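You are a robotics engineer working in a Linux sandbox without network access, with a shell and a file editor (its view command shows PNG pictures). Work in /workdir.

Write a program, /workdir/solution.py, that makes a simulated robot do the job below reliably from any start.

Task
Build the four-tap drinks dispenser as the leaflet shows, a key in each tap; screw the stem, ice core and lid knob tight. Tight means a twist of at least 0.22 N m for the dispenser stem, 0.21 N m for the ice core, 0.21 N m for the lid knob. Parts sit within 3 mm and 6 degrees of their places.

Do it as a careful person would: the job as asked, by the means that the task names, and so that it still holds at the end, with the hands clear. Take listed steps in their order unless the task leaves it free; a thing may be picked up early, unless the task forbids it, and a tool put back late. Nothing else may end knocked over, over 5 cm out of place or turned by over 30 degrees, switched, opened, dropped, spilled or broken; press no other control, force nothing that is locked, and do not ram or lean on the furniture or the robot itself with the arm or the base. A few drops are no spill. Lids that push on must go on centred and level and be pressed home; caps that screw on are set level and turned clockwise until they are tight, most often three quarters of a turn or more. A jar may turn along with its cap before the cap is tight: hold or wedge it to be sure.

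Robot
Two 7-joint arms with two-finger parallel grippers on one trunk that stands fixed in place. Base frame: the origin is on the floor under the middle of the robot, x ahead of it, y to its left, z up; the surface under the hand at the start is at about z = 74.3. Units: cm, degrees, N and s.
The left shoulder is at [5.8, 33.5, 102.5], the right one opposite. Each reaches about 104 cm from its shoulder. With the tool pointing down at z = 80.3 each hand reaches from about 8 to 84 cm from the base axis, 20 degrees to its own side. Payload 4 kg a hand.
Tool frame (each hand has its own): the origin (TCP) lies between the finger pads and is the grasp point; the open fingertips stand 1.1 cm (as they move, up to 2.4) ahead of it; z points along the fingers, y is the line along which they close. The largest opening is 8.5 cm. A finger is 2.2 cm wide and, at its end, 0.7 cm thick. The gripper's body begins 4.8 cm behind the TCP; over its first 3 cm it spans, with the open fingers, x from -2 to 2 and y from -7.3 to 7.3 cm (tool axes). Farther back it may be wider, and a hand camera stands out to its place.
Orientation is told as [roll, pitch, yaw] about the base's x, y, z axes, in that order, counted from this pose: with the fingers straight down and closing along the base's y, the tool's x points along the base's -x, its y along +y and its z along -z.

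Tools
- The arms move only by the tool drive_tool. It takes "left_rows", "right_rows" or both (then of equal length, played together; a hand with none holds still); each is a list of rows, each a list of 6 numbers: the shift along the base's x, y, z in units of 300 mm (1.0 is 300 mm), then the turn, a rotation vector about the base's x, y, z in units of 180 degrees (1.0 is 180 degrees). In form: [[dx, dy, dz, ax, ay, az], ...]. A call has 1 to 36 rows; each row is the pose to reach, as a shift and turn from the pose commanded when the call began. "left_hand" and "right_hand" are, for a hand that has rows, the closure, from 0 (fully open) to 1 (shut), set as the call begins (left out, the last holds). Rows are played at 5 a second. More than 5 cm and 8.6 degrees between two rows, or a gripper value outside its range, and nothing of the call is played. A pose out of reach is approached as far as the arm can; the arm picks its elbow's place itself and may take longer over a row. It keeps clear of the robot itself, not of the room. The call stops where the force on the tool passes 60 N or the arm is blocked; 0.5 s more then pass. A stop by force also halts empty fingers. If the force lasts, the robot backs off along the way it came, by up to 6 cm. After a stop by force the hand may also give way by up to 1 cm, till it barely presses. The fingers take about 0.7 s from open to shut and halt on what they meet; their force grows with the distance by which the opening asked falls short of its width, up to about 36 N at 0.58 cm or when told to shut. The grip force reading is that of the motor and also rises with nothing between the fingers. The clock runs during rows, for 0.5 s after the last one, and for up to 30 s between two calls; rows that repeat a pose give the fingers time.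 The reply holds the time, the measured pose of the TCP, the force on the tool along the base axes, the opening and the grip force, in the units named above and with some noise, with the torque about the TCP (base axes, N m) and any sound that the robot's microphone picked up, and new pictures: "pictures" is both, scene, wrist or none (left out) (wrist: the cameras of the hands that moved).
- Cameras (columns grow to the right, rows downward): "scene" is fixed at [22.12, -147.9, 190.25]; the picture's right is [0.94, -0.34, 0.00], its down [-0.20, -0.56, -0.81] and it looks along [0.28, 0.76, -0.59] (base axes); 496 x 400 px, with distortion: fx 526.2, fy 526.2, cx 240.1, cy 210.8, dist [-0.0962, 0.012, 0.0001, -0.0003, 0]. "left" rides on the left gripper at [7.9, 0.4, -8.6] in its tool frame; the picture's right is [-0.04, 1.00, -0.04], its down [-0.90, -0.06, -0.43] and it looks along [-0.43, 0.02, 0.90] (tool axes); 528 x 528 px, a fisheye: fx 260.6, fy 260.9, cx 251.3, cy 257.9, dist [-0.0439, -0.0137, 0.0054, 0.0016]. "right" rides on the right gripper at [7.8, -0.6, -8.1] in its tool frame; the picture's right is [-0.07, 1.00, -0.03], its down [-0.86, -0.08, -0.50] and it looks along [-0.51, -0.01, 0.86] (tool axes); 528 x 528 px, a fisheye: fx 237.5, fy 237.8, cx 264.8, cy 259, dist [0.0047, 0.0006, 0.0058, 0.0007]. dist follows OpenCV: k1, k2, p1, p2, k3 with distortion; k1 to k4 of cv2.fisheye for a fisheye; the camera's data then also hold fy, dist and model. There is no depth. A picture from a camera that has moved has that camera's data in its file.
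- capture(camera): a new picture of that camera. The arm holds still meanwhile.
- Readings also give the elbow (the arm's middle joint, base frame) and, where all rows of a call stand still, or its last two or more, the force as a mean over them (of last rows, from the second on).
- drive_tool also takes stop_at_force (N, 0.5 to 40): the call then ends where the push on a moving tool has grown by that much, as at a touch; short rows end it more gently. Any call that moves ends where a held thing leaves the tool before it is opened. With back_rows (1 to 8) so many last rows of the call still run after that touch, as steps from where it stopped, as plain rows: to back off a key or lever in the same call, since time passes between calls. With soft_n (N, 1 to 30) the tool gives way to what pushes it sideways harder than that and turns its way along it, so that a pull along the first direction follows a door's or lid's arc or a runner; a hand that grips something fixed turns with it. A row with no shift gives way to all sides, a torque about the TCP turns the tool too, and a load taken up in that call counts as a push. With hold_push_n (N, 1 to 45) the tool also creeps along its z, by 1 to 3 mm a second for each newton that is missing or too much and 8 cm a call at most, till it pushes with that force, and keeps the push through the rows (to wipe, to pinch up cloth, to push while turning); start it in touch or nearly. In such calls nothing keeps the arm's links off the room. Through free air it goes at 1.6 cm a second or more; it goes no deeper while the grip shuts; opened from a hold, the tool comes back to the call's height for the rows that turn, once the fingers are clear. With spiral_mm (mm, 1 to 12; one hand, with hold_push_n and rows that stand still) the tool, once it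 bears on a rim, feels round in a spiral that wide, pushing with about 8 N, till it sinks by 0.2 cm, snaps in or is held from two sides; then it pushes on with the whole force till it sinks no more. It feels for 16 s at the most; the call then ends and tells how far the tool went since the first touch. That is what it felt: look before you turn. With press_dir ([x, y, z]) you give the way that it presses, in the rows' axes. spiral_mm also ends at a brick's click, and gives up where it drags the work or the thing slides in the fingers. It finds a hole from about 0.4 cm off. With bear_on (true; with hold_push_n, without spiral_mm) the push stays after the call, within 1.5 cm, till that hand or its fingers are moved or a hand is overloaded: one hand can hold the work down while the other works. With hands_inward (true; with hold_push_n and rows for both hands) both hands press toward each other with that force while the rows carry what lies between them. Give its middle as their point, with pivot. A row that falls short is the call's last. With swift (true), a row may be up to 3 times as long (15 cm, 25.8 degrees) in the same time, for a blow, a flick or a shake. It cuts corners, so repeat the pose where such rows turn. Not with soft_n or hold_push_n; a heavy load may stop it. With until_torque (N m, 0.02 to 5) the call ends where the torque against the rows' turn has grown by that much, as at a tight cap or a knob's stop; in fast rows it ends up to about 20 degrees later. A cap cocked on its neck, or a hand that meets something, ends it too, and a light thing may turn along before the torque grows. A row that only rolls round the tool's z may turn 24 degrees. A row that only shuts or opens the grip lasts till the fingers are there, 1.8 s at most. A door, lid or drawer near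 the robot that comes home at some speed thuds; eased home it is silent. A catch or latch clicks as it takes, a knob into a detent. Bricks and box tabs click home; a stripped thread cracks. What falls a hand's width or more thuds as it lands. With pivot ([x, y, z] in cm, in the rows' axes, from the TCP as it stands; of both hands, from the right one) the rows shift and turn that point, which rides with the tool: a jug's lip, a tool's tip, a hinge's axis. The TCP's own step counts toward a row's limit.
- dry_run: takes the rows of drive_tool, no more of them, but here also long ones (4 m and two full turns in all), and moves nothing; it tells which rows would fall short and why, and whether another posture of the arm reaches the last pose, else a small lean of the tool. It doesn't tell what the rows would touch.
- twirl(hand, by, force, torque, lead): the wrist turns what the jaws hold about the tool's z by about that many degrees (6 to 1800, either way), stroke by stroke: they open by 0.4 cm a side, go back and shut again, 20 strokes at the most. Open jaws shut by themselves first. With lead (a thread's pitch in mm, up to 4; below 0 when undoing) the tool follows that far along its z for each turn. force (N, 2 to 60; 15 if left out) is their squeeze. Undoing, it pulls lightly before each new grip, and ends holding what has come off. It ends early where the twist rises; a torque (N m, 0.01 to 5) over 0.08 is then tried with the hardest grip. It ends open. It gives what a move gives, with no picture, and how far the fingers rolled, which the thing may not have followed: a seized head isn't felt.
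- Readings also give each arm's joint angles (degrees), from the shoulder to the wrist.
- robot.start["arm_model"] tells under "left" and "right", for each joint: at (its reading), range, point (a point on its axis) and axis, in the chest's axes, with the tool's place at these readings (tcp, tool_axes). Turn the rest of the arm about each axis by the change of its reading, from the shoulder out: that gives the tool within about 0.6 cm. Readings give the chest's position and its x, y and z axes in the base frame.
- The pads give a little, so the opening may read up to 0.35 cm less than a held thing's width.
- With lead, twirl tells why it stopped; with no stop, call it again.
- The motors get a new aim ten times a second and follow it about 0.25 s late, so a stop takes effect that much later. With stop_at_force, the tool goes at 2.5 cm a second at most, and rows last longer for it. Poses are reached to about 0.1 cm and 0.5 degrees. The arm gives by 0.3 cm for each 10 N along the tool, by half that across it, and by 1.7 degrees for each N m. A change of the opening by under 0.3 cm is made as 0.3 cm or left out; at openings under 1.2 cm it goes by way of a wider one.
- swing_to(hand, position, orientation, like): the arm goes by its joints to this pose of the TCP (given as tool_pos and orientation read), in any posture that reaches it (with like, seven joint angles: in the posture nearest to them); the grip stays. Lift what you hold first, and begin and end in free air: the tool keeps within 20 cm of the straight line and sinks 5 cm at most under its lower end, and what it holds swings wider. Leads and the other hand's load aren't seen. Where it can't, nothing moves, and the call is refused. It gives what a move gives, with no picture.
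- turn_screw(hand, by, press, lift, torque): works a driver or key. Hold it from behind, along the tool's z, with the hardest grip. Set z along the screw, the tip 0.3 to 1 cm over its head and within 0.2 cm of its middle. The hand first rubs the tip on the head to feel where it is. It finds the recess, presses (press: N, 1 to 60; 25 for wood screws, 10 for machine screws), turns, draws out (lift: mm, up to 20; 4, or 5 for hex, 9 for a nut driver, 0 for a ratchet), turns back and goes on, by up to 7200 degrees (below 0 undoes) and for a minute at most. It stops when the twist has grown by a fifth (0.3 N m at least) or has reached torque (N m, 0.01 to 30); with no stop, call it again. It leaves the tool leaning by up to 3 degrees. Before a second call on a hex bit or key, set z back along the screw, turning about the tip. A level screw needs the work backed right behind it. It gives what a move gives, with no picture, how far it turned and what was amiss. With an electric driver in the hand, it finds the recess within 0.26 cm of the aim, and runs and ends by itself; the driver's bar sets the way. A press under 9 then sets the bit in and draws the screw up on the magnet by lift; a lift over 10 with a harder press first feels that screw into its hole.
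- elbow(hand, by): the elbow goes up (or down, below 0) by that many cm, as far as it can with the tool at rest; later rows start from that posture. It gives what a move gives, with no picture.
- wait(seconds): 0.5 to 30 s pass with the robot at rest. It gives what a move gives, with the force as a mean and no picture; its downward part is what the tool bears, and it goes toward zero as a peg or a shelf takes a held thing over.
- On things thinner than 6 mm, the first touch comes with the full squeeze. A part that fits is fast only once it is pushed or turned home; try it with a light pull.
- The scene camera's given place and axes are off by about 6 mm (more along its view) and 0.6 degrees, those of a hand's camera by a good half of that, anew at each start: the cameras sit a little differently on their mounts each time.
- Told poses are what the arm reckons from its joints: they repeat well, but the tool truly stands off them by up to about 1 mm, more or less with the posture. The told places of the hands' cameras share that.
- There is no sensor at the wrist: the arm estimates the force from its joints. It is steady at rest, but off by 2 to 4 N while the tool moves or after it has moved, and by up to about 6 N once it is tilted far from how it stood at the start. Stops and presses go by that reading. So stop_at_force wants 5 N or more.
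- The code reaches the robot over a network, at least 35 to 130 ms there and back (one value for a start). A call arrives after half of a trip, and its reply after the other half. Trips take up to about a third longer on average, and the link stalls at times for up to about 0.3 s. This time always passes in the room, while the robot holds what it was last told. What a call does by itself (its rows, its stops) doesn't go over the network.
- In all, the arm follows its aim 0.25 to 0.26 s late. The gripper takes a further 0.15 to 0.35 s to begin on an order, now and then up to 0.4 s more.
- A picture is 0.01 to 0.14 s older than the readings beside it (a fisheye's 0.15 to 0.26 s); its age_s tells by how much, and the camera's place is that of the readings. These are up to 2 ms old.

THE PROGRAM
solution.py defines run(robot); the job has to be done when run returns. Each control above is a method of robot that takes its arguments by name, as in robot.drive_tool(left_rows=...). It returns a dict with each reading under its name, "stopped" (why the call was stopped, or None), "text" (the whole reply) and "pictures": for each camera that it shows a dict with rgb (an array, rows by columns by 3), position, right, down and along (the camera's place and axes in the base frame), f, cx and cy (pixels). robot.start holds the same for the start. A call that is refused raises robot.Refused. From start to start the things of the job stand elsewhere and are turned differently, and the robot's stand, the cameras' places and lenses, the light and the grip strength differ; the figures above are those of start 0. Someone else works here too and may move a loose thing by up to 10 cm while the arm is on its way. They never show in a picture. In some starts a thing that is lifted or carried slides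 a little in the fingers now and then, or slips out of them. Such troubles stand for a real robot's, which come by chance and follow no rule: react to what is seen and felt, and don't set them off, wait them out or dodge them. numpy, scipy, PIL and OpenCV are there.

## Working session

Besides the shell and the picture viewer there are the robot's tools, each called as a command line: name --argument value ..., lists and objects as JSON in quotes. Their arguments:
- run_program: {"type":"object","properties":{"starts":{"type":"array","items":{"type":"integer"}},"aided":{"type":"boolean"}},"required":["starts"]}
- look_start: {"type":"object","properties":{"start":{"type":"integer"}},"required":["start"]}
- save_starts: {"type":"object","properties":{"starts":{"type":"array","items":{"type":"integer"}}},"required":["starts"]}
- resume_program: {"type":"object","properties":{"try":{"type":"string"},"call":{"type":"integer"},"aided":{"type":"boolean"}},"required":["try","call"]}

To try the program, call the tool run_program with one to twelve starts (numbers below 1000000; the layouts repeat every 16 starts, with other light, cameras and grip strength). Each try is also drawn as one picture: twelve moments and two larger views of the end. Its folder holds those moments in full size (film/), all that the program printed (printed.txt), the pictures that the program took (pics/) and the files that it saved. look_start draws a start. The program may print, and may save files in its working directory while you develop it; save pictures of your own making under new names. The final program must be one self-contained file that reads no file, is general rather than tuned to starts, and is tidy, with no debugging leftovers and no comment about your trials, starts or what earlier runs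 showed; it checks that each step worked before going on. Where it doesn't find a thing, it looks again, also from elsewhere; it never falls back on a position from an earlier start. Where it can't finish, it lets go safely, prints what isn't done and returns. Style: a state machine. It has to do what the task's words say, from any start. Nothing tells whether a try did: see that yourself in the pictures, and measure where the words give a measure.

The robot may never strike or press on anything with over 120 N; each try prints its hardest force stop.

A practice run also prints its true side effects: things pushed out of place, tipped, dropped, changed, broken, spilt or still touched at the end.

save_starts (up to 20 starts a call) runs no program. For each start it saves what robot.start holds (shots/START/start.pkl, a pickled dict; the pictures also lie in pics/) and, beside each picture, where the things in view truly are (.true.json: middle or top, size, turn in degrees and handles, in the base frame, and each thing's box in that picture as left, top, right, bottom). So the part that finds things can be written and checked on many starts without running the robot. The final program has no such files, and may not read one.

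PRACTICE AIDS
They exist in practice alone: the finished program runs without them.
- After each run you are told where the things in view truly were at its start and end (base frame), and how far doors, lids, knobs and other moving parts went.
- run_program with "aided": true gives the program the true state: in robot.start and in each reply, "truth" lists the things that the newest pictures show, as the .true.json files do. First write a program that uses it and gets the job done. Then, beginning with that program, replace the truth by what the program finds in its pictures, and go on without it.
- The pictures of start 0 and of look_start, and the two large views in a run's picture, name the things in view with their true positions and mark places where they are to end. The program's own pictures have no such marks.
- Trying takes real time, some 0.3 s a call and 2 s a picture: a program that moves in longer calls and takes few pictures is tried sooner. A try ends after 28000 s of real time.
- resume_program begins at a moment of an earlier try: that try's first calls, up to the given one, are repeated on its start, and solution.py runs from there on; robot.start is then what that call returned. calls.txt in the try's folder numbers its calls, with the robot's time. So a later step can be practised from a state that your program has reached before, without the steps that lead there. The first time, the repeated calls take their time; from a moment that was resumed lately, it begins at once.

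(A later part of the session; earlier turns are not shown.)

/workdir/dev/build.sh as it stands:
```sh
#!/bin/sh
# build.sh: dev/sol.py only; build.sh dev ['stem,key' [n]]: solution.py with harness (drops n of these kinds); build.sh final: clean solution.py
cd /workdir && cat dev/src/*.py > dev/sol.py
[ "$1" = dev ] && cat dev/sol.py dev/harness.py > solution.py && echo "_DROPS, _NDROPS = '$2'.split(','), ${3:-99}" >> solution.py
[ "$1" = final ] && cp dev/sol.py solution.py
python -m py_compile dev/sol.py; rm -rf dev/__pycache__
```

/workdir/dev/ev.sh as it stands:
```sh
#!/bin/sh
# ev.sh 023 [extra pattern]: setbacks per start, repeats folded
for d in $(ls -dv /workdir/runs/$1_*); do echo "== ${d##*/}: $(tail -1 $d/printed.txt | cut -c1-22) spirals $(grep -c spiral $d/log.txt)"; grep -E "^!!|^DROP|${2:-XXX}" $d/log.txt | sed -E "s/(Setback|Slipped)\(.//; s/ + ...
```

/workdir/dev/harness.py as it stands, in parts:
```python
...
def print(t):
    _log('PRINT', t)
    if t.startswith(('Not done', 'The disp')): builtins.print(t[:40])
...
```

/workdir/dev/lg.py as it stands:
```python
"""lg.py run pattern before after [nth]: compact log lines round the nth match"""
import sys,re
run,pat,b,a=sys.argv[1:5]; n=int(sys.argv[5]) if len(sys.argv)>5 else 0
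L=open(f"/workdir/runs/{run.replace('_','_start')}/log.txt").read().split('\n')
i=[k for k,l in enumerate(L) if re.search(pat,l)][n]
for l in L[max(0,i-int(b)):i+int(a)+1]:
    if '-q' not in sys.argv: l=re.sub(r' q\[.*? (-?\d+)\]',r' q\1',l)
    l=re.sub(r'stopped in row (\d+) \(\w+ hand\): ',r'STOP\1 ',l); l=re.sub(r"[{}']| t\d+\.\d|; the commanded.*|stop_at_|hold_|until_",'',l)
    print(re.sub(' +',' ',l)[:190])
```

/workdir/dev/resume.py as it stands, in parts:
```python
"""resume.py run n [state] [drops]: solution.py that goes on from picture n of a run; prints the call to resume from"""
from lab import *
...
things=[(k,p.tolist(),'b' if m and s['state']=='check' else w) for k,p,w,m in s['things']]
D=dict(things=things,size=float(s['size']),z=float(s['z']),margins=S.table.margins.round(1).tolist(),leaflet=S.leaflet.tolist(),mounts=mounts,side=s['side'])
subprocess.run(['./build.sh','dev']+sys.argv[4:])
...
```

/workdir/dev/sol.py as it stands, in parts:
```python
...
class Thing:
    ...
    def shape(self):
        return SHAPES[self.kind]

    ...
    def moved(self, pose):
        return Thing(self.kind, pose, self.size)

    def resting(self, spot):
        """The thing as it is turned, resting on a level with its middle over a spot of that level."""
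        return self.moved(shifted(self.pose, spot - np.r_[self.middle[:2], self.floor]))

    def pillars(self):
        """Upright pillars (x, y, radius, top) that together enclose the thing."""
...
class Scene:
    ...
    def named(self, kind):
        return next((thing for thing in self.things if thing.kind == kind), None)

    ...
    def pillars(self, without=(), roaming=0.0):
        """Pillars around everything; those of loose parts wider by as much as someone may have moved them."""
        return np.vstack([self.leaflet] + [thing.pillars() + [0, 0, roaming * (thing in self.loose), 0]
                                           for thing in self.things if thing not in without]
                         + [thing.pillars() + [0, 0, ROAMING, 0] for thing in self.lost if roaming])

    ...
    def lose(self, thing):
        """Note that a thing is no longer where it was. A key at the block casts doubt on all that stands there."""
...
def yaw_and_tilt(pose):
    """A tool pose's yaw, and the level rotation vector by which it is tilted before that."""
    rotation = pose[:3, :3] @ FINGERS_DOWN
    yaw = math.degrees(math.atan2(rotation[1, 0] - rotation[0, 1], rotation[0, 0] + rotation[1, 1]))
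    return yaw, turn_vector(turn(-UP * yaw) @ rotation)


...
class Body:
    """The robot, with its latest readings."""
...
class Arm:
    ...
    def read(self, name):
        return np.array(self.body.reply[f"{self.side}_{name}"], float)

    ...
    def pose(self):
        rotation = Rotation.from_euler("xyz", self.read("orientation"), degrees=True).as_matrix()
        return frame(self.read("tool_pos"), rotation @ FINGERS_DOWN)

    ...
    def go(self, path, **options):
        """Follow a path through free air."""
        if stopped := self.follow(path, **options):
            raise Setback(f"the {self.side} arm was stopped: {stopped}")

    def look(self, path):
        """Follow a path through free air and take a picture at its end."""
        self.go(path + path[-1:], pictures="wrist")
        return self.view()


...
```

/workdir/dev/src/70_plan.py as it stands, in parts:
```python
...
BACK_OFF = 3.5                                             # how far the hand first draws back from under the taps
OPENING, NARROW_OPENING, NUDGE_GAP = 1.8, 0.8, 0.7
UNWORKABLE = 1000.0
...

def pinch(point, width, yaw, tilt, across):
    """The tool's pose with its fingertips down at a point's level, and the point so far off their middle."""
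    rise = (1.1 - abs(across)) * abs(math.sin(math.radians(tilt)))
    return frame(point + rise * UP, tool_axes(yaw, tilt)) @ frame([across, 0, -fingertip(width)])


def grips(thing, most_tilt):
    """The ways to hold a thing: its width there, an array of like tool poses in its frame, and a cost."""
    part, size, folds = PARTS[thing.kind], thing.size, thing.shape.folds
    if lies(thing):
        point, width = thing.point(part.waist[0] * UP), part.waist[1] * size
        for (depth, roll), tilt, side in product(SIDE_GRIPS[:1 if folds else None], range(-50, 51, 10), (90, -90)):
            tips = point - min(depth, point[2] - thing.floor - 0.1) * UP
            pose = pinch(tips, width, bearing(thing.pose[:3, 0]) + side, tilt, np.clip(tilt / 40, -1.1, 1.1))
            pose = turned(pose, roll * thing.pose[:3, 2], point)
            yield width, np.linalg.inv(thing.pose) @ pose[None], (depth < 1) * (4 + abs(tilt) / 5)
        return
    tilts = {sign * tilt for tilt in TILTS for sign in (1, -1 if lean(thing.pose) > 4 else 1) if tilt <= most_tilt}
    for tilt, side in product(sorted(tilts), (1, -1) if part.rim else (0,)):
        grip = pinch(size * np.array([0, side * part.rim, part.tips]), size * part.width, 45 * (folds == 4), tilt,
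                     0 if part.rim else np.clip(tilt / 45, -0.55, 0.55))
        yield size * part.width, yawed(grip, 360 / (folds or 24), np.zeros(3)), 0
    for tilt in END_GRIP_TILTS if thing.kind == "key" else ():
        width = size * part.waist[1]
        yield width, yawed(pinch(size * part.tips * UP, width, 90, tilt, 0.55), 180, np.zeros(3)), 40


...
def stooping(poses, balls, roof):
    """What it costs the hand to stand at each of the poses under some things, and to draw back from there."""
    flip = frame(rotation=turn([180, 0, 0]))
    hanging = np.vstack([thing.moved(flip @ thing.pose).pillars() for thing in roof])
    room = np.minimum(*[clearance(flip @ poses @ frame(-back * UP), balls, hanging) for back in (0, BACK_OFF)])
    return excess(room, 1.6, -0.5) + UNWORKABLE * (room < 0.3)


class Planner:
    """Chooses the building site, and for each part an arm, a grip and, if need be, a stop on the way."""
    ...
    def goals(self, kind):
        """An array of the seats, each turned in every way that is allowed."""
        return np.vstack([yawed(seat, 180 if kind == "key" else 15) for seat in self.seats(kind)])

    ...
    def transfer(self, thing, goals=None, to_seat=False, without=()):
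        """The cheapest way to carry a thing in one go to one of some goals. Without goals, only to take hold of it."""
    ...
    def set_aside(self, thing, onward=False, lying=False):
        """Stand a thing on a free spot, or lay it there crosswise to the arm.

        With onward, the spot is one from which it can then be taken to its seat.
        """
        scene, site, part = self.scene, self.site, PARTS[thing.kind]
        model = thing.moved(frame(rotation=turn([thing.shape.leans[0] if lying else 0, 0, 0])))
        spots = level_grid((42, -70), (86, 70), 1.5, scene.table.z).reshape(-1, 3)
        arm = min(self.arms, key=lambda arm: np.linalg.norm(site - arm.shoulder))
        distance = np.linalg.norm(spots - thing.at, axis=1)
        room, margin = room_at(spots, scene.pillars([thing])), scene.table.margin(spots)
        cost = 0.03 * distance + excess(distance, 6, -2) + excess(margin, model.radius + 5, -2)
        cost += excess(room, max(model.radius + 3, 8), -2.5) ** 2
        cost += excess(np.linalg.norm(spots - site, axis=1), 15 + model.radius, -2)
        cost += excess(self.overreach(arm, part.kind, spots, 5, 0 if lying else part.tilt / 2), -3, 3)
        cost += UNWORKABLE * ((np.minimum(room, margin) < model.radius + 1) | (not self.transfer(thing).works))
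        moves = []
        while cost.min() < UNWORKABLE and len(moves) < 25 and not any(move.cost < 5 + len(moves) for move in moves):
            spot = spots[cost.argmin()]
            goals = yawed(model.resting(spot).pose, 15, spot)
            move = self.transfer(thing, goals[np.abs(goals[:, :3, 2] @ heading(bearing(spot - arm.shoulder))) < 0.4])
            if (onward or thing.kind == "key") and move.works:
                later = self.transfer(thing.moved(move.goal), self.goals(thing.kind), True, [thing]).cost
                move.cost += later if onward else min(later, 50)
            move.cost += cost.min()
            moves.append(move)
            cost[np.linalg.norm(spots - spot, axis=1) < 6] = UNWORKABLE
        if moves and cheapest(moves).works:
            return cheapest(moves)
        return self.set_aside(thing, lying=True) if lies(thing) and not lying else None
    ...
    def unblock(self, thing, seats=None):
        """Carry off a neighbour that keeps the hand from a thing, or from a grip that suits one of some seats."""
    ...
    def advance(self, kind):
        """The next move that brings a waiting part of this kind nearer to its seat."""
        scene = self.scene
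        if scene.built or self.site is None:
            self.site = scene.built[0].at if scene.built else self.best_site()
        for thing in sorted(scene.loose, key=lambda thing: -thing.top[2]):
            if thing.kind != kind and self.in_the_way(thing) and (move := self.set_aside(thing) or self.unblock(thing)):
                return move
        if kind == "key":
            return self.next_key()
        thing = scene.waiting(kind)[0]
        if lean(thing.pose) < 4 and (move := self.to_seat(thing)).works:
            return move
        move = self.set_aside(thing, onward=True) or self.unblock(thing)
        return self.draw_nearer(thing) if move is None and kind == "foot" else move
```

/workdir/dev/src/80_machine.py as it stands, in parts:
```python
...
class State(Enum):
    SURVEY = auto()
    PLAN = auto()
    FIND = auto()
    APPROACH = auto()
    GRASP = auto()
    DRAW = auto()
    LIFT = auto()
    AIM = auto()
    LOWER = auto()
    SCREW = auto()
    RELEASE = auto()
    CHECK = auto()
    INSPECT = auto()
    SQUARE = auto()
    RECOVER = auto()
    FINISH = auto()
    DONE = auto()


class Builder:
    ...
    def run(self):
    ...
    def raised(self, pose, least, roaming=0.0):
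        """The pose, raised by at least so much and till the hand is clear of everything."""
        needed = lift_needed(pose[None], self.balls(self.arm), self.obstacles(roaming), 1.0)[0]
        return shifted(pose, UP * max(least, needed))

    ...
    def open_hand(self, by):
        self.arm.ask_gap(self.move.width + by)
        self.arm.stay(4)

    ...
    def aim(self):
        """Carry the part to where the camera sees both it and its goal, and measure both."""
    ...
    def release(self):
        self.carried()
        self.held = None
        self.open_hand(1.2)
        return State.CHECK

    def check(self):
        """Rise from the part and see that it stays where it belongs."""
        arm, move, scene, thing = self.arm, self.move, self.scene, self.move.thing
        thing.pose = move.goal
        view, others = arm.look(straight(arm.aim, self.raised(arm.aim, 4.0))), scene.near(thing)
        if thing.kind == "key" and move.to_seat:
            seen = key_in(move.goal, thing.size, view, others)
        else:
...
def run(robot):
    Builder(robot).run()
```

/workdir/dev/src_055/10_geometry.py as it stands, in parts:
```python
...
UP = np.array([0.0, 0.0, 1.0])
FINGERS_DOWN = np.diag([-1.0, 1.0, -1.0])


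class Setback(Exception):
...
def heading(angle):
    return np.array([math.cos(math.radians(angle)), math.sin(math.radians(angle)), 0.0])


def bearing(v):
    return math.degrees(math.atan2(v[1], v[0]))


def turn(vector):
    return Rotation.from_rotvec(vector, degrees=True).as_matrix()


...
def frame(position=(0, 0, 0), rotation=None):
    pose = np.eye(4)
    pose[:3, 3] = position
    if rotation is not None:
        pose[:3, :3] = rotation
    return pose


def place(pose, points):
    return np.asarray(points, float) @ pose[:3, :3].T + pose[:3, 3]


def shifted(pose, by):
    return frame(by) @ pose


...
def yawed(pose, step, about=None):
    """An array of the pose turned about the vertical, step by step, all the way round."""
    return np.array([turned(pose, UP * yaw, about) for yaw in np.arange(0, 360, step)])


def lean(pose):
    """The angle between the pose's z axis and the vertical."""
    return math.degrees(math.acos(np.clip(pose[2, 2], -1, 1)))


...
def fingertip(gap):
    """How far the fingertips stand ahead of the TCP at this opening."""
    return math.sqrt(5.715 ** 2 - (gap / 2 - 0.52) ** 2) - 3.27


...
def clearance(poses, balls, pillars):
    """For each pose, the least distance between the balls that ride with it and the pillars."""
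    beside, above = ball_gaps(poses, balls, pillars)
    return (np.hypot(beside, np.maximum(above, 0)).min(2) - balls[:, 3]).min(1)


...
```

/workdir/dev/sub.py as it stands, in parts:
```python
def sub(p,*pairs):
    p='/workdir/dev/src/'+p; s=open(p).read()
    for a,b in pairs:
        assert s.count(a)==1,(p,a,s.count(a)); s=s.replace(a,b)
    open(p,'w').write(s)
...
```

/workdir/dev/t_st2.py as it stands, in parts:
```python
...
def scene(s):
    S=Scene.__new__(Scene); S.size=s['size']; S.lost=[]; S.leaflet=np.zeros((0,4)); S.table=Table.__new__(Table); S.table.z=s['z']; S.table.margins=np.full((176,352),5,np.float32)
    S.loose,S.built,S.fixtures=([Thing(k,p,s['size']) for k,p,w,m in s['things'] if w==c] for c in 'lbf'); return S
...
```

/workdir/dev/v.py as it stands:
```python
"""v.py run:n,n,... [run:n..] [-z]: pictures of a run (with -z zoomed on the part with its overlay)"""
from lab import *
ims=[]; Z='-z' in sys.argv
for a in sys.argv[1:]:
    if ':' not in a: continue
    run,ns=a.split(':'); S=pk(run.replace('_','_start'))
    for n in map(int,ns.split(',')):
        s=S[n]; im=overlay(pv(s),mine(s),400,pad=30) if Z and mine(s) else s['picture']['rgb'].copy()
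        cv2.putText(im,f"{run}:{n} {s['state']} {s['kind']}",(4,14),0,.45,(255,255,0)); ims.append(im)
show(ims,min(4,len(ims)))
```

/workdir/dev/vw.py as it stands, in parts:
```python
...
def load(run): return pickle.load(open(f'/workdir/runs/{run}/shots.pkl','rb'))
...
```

View /workdir/pics/m.png

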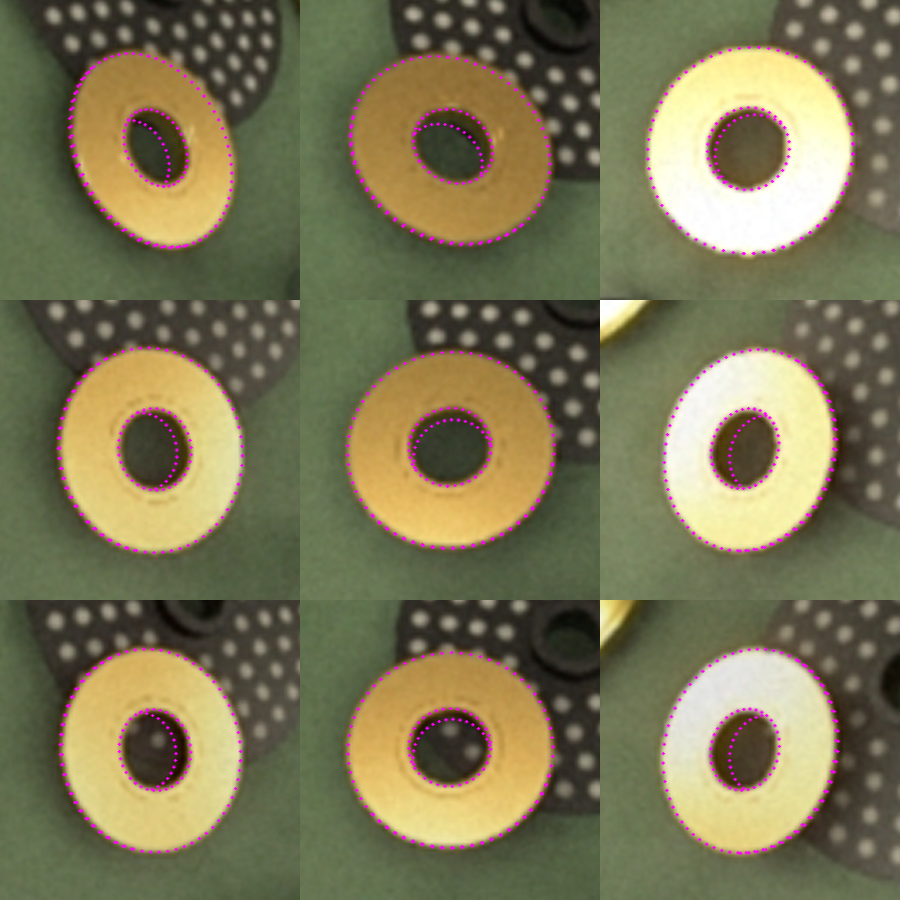

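```bash
cd /workdir/dev; python - <<'E'
from sub import *
sub('70_plan.py',
('''OPENING, NARROW_OPENING''','''TIPPING_LEAN = 70.0                                        # stood on its edge like this, the strainer falls upright
OPENING, NARROW_OPENING'''),
('''def pinch(point''','''def overturned(thing):
    return thing.kind == "strainer" and lean(thing.pose) > 135


def pinch(point'''),
('''    tilts = {sign * tilt''','''    if overturned(thing):
        for tilt, side in product((60, 52, -52), (1, -1)):
            grip = pinch(np.array([tilt / 130, 2.68 * side * size, -1.0]), 2.8 * size, 0, tilt, math.copysign(1.1, tilt))
            yield 2.8 * size, UPSIDE_DOWN @ yawed(grip, 15, np.zeros(3)), 0
        return
    tilts = {sign * tilt'''),
('''    flip = frame(rotation=turn([180, 0, 0]))
    hanging = np.vstack([thing.moved(flip @ thing.pose).pillars() for thing in roof])
    room = np.minimum(*[clearance(flip @ poses @ frame(-back * UP), balls, hanging) for back in (0, BACK_OFF)])
''','''    hanging = np.vstack([thing.moved(UPSIDE_DOWN @ thing.pose).pillars() for thing in roof])
    room = np.minimum(*[clearance(UPSIDE_DOWN @ poses @ frame(-back * UP), balls, hanging) for back in (0, BACK_OFF)])
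'''),
('''        """Stand a thing on a free spot, or lay it there crosswise to the arm.
''','''        """Stand a thing on a free spot, or lay it there crosswise to the arm; an overturned one goes on its edge.
'''),
('''        model = thing.moved(frame(rotation=turn([thing.shape.leans[0] if lying else 0, 0, 0])))
''','''        angle, spin = (TIPPING_LEAN, 15) if overturned(thing) else (thing.shape.leans[0] * lying, 360)
        model = thing.moved(frame(rotation=turn([angle, 0, 0])))
'''),
('''            move = self.transfer(thing, goals[np.abs(goals[:, :3, 2] @ heading(bearing(spot - arm.shoulder))) < 0.4])
''','''            goals = goals[np.abs(goals[:, :3, 2] @ heading(bearing(spot - arm.shoulder))) < 0.4]
            move = self.transfer(thing, np.vstack([goals @ turning for turning in yawed(frame(), spin)]))
'''),
('''self.set_aside(thing, onward=True) or self.unblock(thing)
        return self.draw''','''self.set_aside(thing, onward=not overturned(thing)) or self.unblock(thing)
        return self.draw'''))
sub('10_geometry.py',('''FINGERS_DOWN = np.diag([-1.0, 1.0, -1.0])
''','''FINGERS_DOWN = np.diag([-1.0, 1.0, -1.0])
UPSIDE_DOWN = np.diag([1.0, -1.0, -1.0, 1.0])
'''))
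sub('80_machine.py',
('''    CHECK = auto()
''','''    TIP = auto()
    CHECK = auto()
'''),
('''        self.open_hand(1.2)
        return State.CHECK
''','''        self.open_hand(1.2)
        return State.TIP if round(lean(self.move.goal)) == TIPPING_LEAN else State.CHECK

    def tip(self):
        """Draw the fingers slowly from under a part that stands on its edge, so that it sinks flat; then look."""
        arm, away = self.arm, heading(bearing(-self.arm.aim[:3, 2]))
        arm.go([shifted(arm.aim, distance * away) for distance in np.linspace(0.3, 9, 30)])
        self.scene.lose(self.move.thing)
        return State.PLAN
'''))
E
./build.sh; cat > t_flip2.py <<'E'
from lab import *
import time
S=pickle.load(open('s92.pkl','rb')); S.lost=[]; P=Planner(S,Body(FakeRobot).arms); t=S.named('strainer'); p0=t.pose.copy()
for xy in(None,(55,-52),(85,-60),(58,8),(75,35),(66,-68)):
    if xy: t.pose=t.resting(np.r_[xy,S.table.z]).pose
    t0=time.time(); P.site=np.r_[58,-53,S.table.z]; m=P.advance('foot')
    print(xy,m and (m.thing.kind,m.arm.side,round(m.cost,1),m.opening,m.goal[:3,3],yaw_and_tilt(m.thing.pose@m.grip),yaw_and_tilt(m.goal@m.grip)),round(time.time()-t0,1))
    if not xy and m:
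        w=m.width; print([place(m.grip,[x,y*w/2,fingertip(w)]) for x in(-1.1,1.1) for y in(-1,1)])
E
python t_flip2.py | sed 's/np.float64//g' | cut -c1-260; grep -H "FOUND.*strainer" ../runs/0[3-6]*/log.txt | cut -c9-100
```

```text
None ('foot', 'right', (3.0), 1.8, array([ 58.  , -53.  ,  73.04]), (-135.00131058494824, array([ 0., 45.,  0.])), (-150.0, array([-0., 45.,  0.]))) 0.1
[array([-1.05,  0.5 ,  1.7 ]), array([ 0.5 , -1.05,  1.7 ]), array([0.05, 1.6 , 3.26]), array([1.6 , 0.05, 3.26])]
(55, -52) ('foot', 'right', (0.1), 1.8, array([ 73.19, -18.26,  73.04]), (-150.001310588293, array([ 0., 20., -0.])), (-150.001310588293, array([ 0., 20., -0.]))) 1.3
(85, -60) ('foot', 'right', (3.0), 1.8, array([ 58.  , -53.  ,  73.04]), (-135.00131058494824, array([ 0., 45.,  0.])), (-150.0, array([-0., 45.,  0.]))) 0.1
(58, 8) ('foot', 'right', (3.0), 1.8, array([ 58.  , -53.  ,  73.04]), (-135.00131058494824, array([ 0., 45.,  0.])), (-150.0, array([-0., 45.,  0.]))) 0.1
(75, 35) ('foot', 'right', (3.0), 1.8, array([ 58.  , -53.  ,  73.04]), (-135.00131058494824, array([ 0., 45.,  0.])), (-150.0, array([-0., 45.,  0.]))) 0.1
(66, -68) ('foot', 'right', (3.0), 1.8, array([ 58.  , -53.  ,  73.04]), (-135.00131058494824, array([ 0., 45.,  0.])), (-150.0, array([-0., 45.,  0.]))) 0.1
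048_start69/log.txt: FOUND v[94, 95, 96] strainer m0.67 lean 0 rise 0.0 err[ 0.01  0.   -0.2
055_start83/log.txt: FOUND v[103, 104, 105] strainer m0.63 lean 0 rise 0.0 err[-0.05  0.09 -
055_start90/log.txt: FOUND v[88, 89, 90] strainer m0.69 lean 0 rise 0.0 err[ 0.11 -0.09 -0.0Traceback (most recent call last):
  File "<stdin>", line 2, in <module>
  File "/workdir/dev/sub.py", line 4, in sub
    assert s.count(a)==1,(p,a,s.count(a)); s=s.replace(a,b)
           ^^^^^^^^^^^^^
AssertionError: ('/workdir/dev/src/70_plan.py', 'OPENING, NARROW_OPENING', 2)
```

```bash
cd /workdir/dev; python - <<'E'
from sub import *
sub('70_plan.py',
('''OPENING, NARROW_OPENING, NUDGE''','''TIPPING_LEAN = 70                                          # stood on its edge like this, the strainer falls upright
OPENING, NARROW_OPENING, NUDGE'''),
('''def pinch(point''','''def overturned(thing):
    return thing.kind == "strainer" and lean(thing.pose) > 135


def pinch(point'''),
('''    tilts = {sign * tilt''','''    if overturned(thing):
        for tilt, side in product((60, 52, -52), (1, -1)):
            grip = pinch(np.array([tilt / 130, 2.68 * side * size, -1]), 2.8 * size, 0, tilt, math.copysign(1.1, tilt))
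            yield 2.8 * size, UPSIDE_DOWN @ yawed(grip, 15, np.zeros(3)), 0
        return
    tilts = {sign * tilt'''),
('''    flip = frame(rotation=turn([180, 0, 0]))
    hanging = np.vstack([thing.moved(flip @ thing.pose).pillars() for thing in roof])
    room = np.minimum(*[clearance(flip @ poses @ frame(-back * UP), balls, hanging) for back in (0, BACK_OFF)])
''','''    hanging = np.vstack([thing.moved(UPSIDE_DOWN @ thing.pose).pillars() for thing in roof])
    room = np.minimum(*[clearance(UPSIDE_DOWN @ poses @ frame(-back * UP), balls, hanging) for back in (0, BACK_OFF)])
'''),
('''        """Stand a thing on a free spot, or lay it there crosswise to the arm.
''','''        """Stand a thing on a free spot, or lay it there crosswise to the arm; an overturned one goes on its edge.
'''),
('''        model = thing.moved(frame(rotation=turn([thing.shape.leans[0] if lying else 0, 0, 0])))
''','''        angle, spin = (TIPPING_LEAN, 15) if overturned(thing) else (thing.shape.leans[0] * lying, 360)
        model = thing.moved(frame(rotation=turn([angle, 0, 0])))
'''),
('''            move = self.transfer(thing, goals[np.abs(goals[:, :3, 2] @ heading(bearing(spot - arm.shoulder))) < 0.4])
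''','''            goals = goals[np.abs(goals[:, :3, 2] @ heading(bearing(spot - arm.shoulder))) < 0.4]
            move = self.transfer(thing, np.vstack([goals @ turning for turning in yawed(frame(), spin)]))
'''),
('''self.set_aside(thing, onward=True) or self.unblock(thing)
        return self.draw''','''self.set_aside(thing, onward=not overturned(thing)) or self.unblock(thing)
        return self.draw'''))
sub('10_geometry.py',('''FINGERS_DOWN = np.diag([-1.0, 1.0, -1.0])
''','''FINGERS_DOWN = np.diag([-1.0, 1.0, -1.0])
UPSIDE_DOWN = np.diag([1.0, -1.0, -1.0, 1.0])
'''))
sub('80_machine.py',
('''    CHECK = auto()
''','''    TIP = auto()
    CHECK = auto()
'''),
('''        self.open_hand(1.2)
        return State.CHECK
''','''        self.open_hand(1.2)
        return State.TIP if round(lean(self.move.goal)) == TIPPING_LEAN else State.CHECK

    def tip(self):
        """Draw the fingers slowly from under a part that stands on its edge, so that it sinks flat; then look."""
        arm, away = self.arm, heading(bearing(-self.arm.aim[:3, 2]))
        arm.go([shifted(arm.aim, distance * away) for distance in np.linspace(0.3, 9, 30)])
        self.scene.lose(self.move.thing)
        return State.PLAN
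'''))
E
./build.sh; python t_flip2.py | sed 's/np.float64//g; s/array//g' | cut -c1-260
```

```text
None ('strainer', 'right', (3.8), 1.8, ([ 64.5 , -24.31,  76.79]), (133.64415726088578, ([-2.15, 61.53, -0.  ])), (-90.0, ([  0., -50.,  -0.]))) 0.1
[([-2.48,  3.13,  1.  ]), ([-0.55,  1.21,  1.  ]), ([-3.26,  2.35, -0.91]), ([-1.33,  0.43, -0.91])]
(55, -52) ('strainer', 'right', (2.9), 1.8, ([ 64.32, -24.34,  76.79]), (-149.72249395398492, ([ 1.28, 62.09,  0.  ])), (-75.0, ([ -0., -50.,   0.]))) 0.1
(85, -60) ('strainer', 'right', (2.9), 1.8, ([ 64.5 , -24.31,  76.79]), (179.58270961021447, ([-0.18, 62.34, -0.  ])), (-92.952087910096, ([ 32.08, -48.01,   0.  ]))) 0.1
(58, 8) ('strainer', 'right', (1.8), 1.8, ([59.66,  2.59, 76.79]), (-119.3732733935114, ([ 2.27, 53.27, -0.  ])), (-65.48764604641487, ([ 33.57, -55.06,   0.  ]))) 0.1
(75, 35) ('strainer', 'left', (4.2), 1.8, ([59.82,  4.16, 76.79]), (179.59602420558824, ([-0.17, 54.34,  0.  ])), (-75.0, ([ -0., -58.,   0.]))) 0.1
(66, -68) ('strainer', 'right', (2.9), 1.8, ([ 64.68, -24.34,  76.79]), (164.23171158904142, ([-0.92, 62.22, -0.  ])), (-107.95208791009598, ([ 32.08, -48.01,   0.  ]))) 0.1
```

```bash
cd /workdir/dev; python - <<'E'
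from sub import *
sub('80_machine.py',('''        arm.go([shifted(arm.aim, distance * away) for distance in np.linspace(0.3, 9, 30)])
        self.scene.lose(self.move.thing)
''','''        self.scene.lose(self.move.thing)
        arm.go([self.raised(shifted(arm.aim, distance * away), 0) for distance in np.linspace(0.3, 9, 30)])
'''))
s=open('resume.py').read()
s=s.replace("D=dict(things","if os.environ.get('SCENE'):\n    Z=pickle.load(open(os.environ['SCENE'],'rb')); things=[(t.kind,t.pose.tolist(),c) for c,L in zip('lbf',(Z.loose,Z.built,Z.fixtures)) for t in L]\nD=dict(things")
s=s.replace("    b.run()\n","    _plan=b.plan; b.plan=lambda: State.DONE if b.progress>={os.environ.get('UNTIL',99)} else _plan()\n    b.run()\n")
open('resume.py','w').write(s)
E
./build.sh; SCENE=s92.pkl UNTIL=1 python resume.py 061_92 15
```

```text
resume from call 12 approach strainer
12 63.7 s drive_tool
   c12 t63.7 r 6  [54.45 -51.25 79.71] [0.2 -0.2 164.9] F[1.
```

resume_program --try "060_start92" --call 22 --aided true

```text
start 92: the program ran to its end; ended at 360 s after 84 calls; force stops 0; side effects: none; picture: runs/062_start92/film.png
truly, at the start (base frame, cm): dispenser foot middle [76.1, -17.6, 75.7], turned -75.0 degrees; drip pan middle [82.7, -1.0, 73.9], turned -100.0 degrees; drip grid middle [77.8, -37.2, 74.2], turned -89.0 degrees; tap ring middle [70.9, 21.9, 74.9], turned -76.0 degrees; tap key middle [56.2, -19.9, 75.2], turned -21.0 degrees; tap key middle [55.0, -23.9, 75.2], turned -159.0 degrees; tap key middle [53.8, -27.9, 75.2], turned 134.0 degrees; tap key middle [52.7, -31.9, 75.2], turned 109.0 degrees; rubber seal middle [60.4, -9.6, 74.4], turned 99.0 degrees; glass globe middle [89.2, 21.3, 77.0], turned -144.0 degrees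; strainer ring middle [54.5, -51.3, 73.9], turned -92.0 degrees; dispenser lid middle [76.2, -52.0, 74.9], turned -101.0 degrees; dispenser stem middle [68.0, -0.9, 78.7], turned -95.0 degrees; ice core middle [63.0, -40.5, 78.9], turned -100.0 degrees; lid knob middle [61.8, -32.8, 74.6], turned -93.0 degrees; key block middle [54.4, -25.9, 73.9], turned -106.0 degrees
truly, at the end (base frame, cm): dispenser foot middle [58.0, -53.0, 75.8], turned -91.0 degrees; drip pan middle [82.7, -1.0, 73.9], turned -100.0 degrees; drip grid middle [78.5, -37.6, 74.2], turned -89.0 degrees; tap ring middle [70.9, 21.9, 74.9], turned -76.0 degrees; tap key middle [56.2, -19.9, 75.2], turned -21.0 degrees; tap key middle [55.0, -23.9, 75.2], turned -159.0 degrees; tap key middle [53.8, -27.9, 75.2], turned 134.0 degrees; tap key middle [52.7, -31.9, 75.2], turned 109.0 degrees; rubber seal middle [60.4, -9.6, 74.4], turned 99.0 degrees; glass globe middle [89.2, 21.3, 77.0], turned -144.0 degrees; strainer ring middle [57.1, 4.4, 73.9], turned 90.0 degrees; dispenser lid middle [76.2, -52.0, 74.9], turned -101.0 degrees; dispenser stem middle [68.0, -0.9, 78.7], turned -95.0 degrees; ice core middle [63.0, -40.5, 78.9], turned -100.0 degrees; lid knob middle [60.2, -36.0, 74.6], turned -133.0 degrees; key block middle [54.4, -25.9, 73.9], turned -106.0 degrees
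```

```bash
cd /workdir/dev; ./ev.sh 062 'PLAN|FOUND' 110; python lg.py 062_92 '^PLAN' 0 24 | cut -c1-150; python v.py 062_92:1,2,3,4,5,6,7,8
```

```text
== 062_start92:  spirals 0
PLAN strainer right [ 70.5 -33.19 74.58] -> spot [ 64.5 -24.31 76.79] tilt 120 cost 3.8
!! lift foot: it is no longer in the fingers')
 RECOVER -> PLAN cpu 0
 FOUND v[4, 5, 6] strainer m0.86 lean 179 rise 0.0 
 FIND -> PLAN cpu 4
PLAN strainer right [ 71.14 -31.52 74.54] -> spot [ 64.5 -24.31 76.79] tilt 120 cost 2.6
 FOUND v[12, 13, 14] strainer m0.87 lean 178 rise 0.0 
 FOUND v[12, 13, 14] knob m0.76 lean 0 rise 0.0 
 FIND -> PLAN cpu 8
PLAN strainer right [ 65.72 -30.55 74.56] -> spot [ 64.5 -24.31 76.79] tilt 120 cost 3.2
!! grasp foot: the fingers did not close on it')
 RECOVER -> PLAN cpu 0
 FOUND v[17, 18, 19] strainer m0.87 lean 179 rise 0.0 
 FIND -> PLAN cpu 4
PLAN strainer right [ 65.25 -30. 74.53] -> spot [ 64.16 -22.91 76.79] tilt 128 cost 5.0
!! lift foot: it is no longer in the fingers')
 RECOVER -> PLAN cpu 0
 FOUND v[24, 25, 26] strainer m0.87 lean 179 rise 0.0 
 FIND -> PLAN cpu 4
PLAN strainer right [ 64.13 -28.96 74.52] -> spot [ 64.16 -22.91 76.79] tilt 120 cost 5.7
!! lift foot: it is no longer in the fingers')
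 RECOVER -> PLAN cpu 0
 FOUND v[31, 32, 33] strainer m0.87 lean 179 rise 0.0 
 FIND -> PLAN cpu 5
PLAN strainer right [ 62.63 -29.57 74.52] -> spot [59.52 2.48 76.79] tilt 128 cost 6.9
 FOUND v[39, 40, 41] strainer m0.70 lean 0 rise 0.0 err[ 0. -0.05 -0.13] tilt 0
 FIND -> PLAN cpu 5
PLAN foot right [ 76.12 -17.6 73.04] -> seat [ 58. -53. 73.04] tilt 45 cost 2.9
PLAN strainer right [ 70.5 -33.19 74.58] -> spot [ 64.5 -24.31 76.79] tilt 120 cost 3.8
 c1 r 18 [70.92 -29.99 87.47] [-3.4 61.7 131.7] F[1.8 1.2 1.6] T[0.14 0.08 -0.15] g6.53/0.0 q-46 
 fit v[0] strainer m0.88 d[-0.02 0.01 0. ] err[ 0. 0.03 -0.15] tilt 175
 c2 r 6 [70.91 -29.96 79.76] [-3.5 61.8 131.7] F[2.1 3.1 1.4] T[-0.11 0.0 -0.31] g6.53/0.0 q-51 
 fit v[1] strainer m0.82 d[-0. -0. 0.] err[-0. 0.02 -0.15] tilt 175
 c3 r 4 [70.9 -29.96 79.76] [-3.5 61.7 131.7] F[2.3 3.3 1.0] T[-0.17 -0.01 -0.35] g4.52/0.0 q-51 
 c4 r 3 force: 12 [70.99 -30.02 76.15] [-3.9 61.7 130.8] F[4.1 1.5 7.8] T[-0.08 0.61 -0.52] g4.56/0.5 q-54 
 c5 r 6 [71.0 -30.02 76.1] [-4.2 61.7 130.5] F[3.8 0.2 6.8] T[-0.14 0.18 -0.39] g2.48/35.9 q-55 
 c6 r 4 [70.85 -29.95 79.22] [-4.1 61.4 130.5] F[3.3 3.0 0.0] T[-0.14 0.11 -0.72] g2.27/35.2 q-52 
!! lift foot: Slipped(it is no longer in the fingers)
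PRINT foot, lift: it is no longer in the fingers
 c7 r 4 [70.86 -29.95 79.22] [-4.1 61.4 130.5] F[3.3 3.0 0.3] T[-0.18 0.1 -0.72] g4.6/0.0 q-52 
 c8 r 6 [70.9 -29.94 87.69] [-4.2 61.4 130.5] F[3.0 2.1 0.0] T[-0.05 0.09 -0.69] g4.6/0.1 q-46 
 RECOVER -> PLAN cpu 0
 c9 r 11 [68.82 -16.16 94.06] [0.1 25.9 155.8] F[0.9 0.3 -0.6] T[-0.11 0.07 -0.06] g0.0/28.9 q-20 
 c10 r 11 [56.29 -33.17 94.01] [-0.1 26.3 -180.0] F[1.5 0.1 -0.5] T[0.06 0.21 -0.03] g0.0/29.1 q37 
 c11 r 11 [69.02 -50.0 94.07] [0.2 26.0 -154.3] F[1.2 -1.2 -0.7] T[0.14 0.18 -0.02] g0.0/29.2 q76 
 FOUND v[4, 5, 6] strainer m0.86 lean 179 rise 0.0 
 FIND -> PLAN cpu 4
PLAN strainer right [ 71.14 -31.52 74.54] -> spot [ 64.5 -24.31 76.79] tilt 120 cost 2.6
 c12 r 14 [69.97 -28.52 87.4] [0.4 58.8 165.3] F[1.1 2.0 0.9] T[0.0 0.16 -0.14] g6.47/0.2 q111 
 fit v[7] strainer m0.84 d[-0.05 -0.02 -0. ] 
 c13 r 6 [69.85 -28.53 79.7] [0.3 58.8 165.3] F[1.9 1.6 0.6] T[-0.03 0.0 -0.16] g6.47/0.1 q92 
 fit v[8] strainer m0.77 d[ 0.01 -0.01 -0. ] 
 c14 r 4 [69.85 -28.54 79.71] [0.3 58.8 165.3] F[1.9 1.5 0.7] T[-0.02 0.02 -0.15] g4.49/0.2 q93 
```

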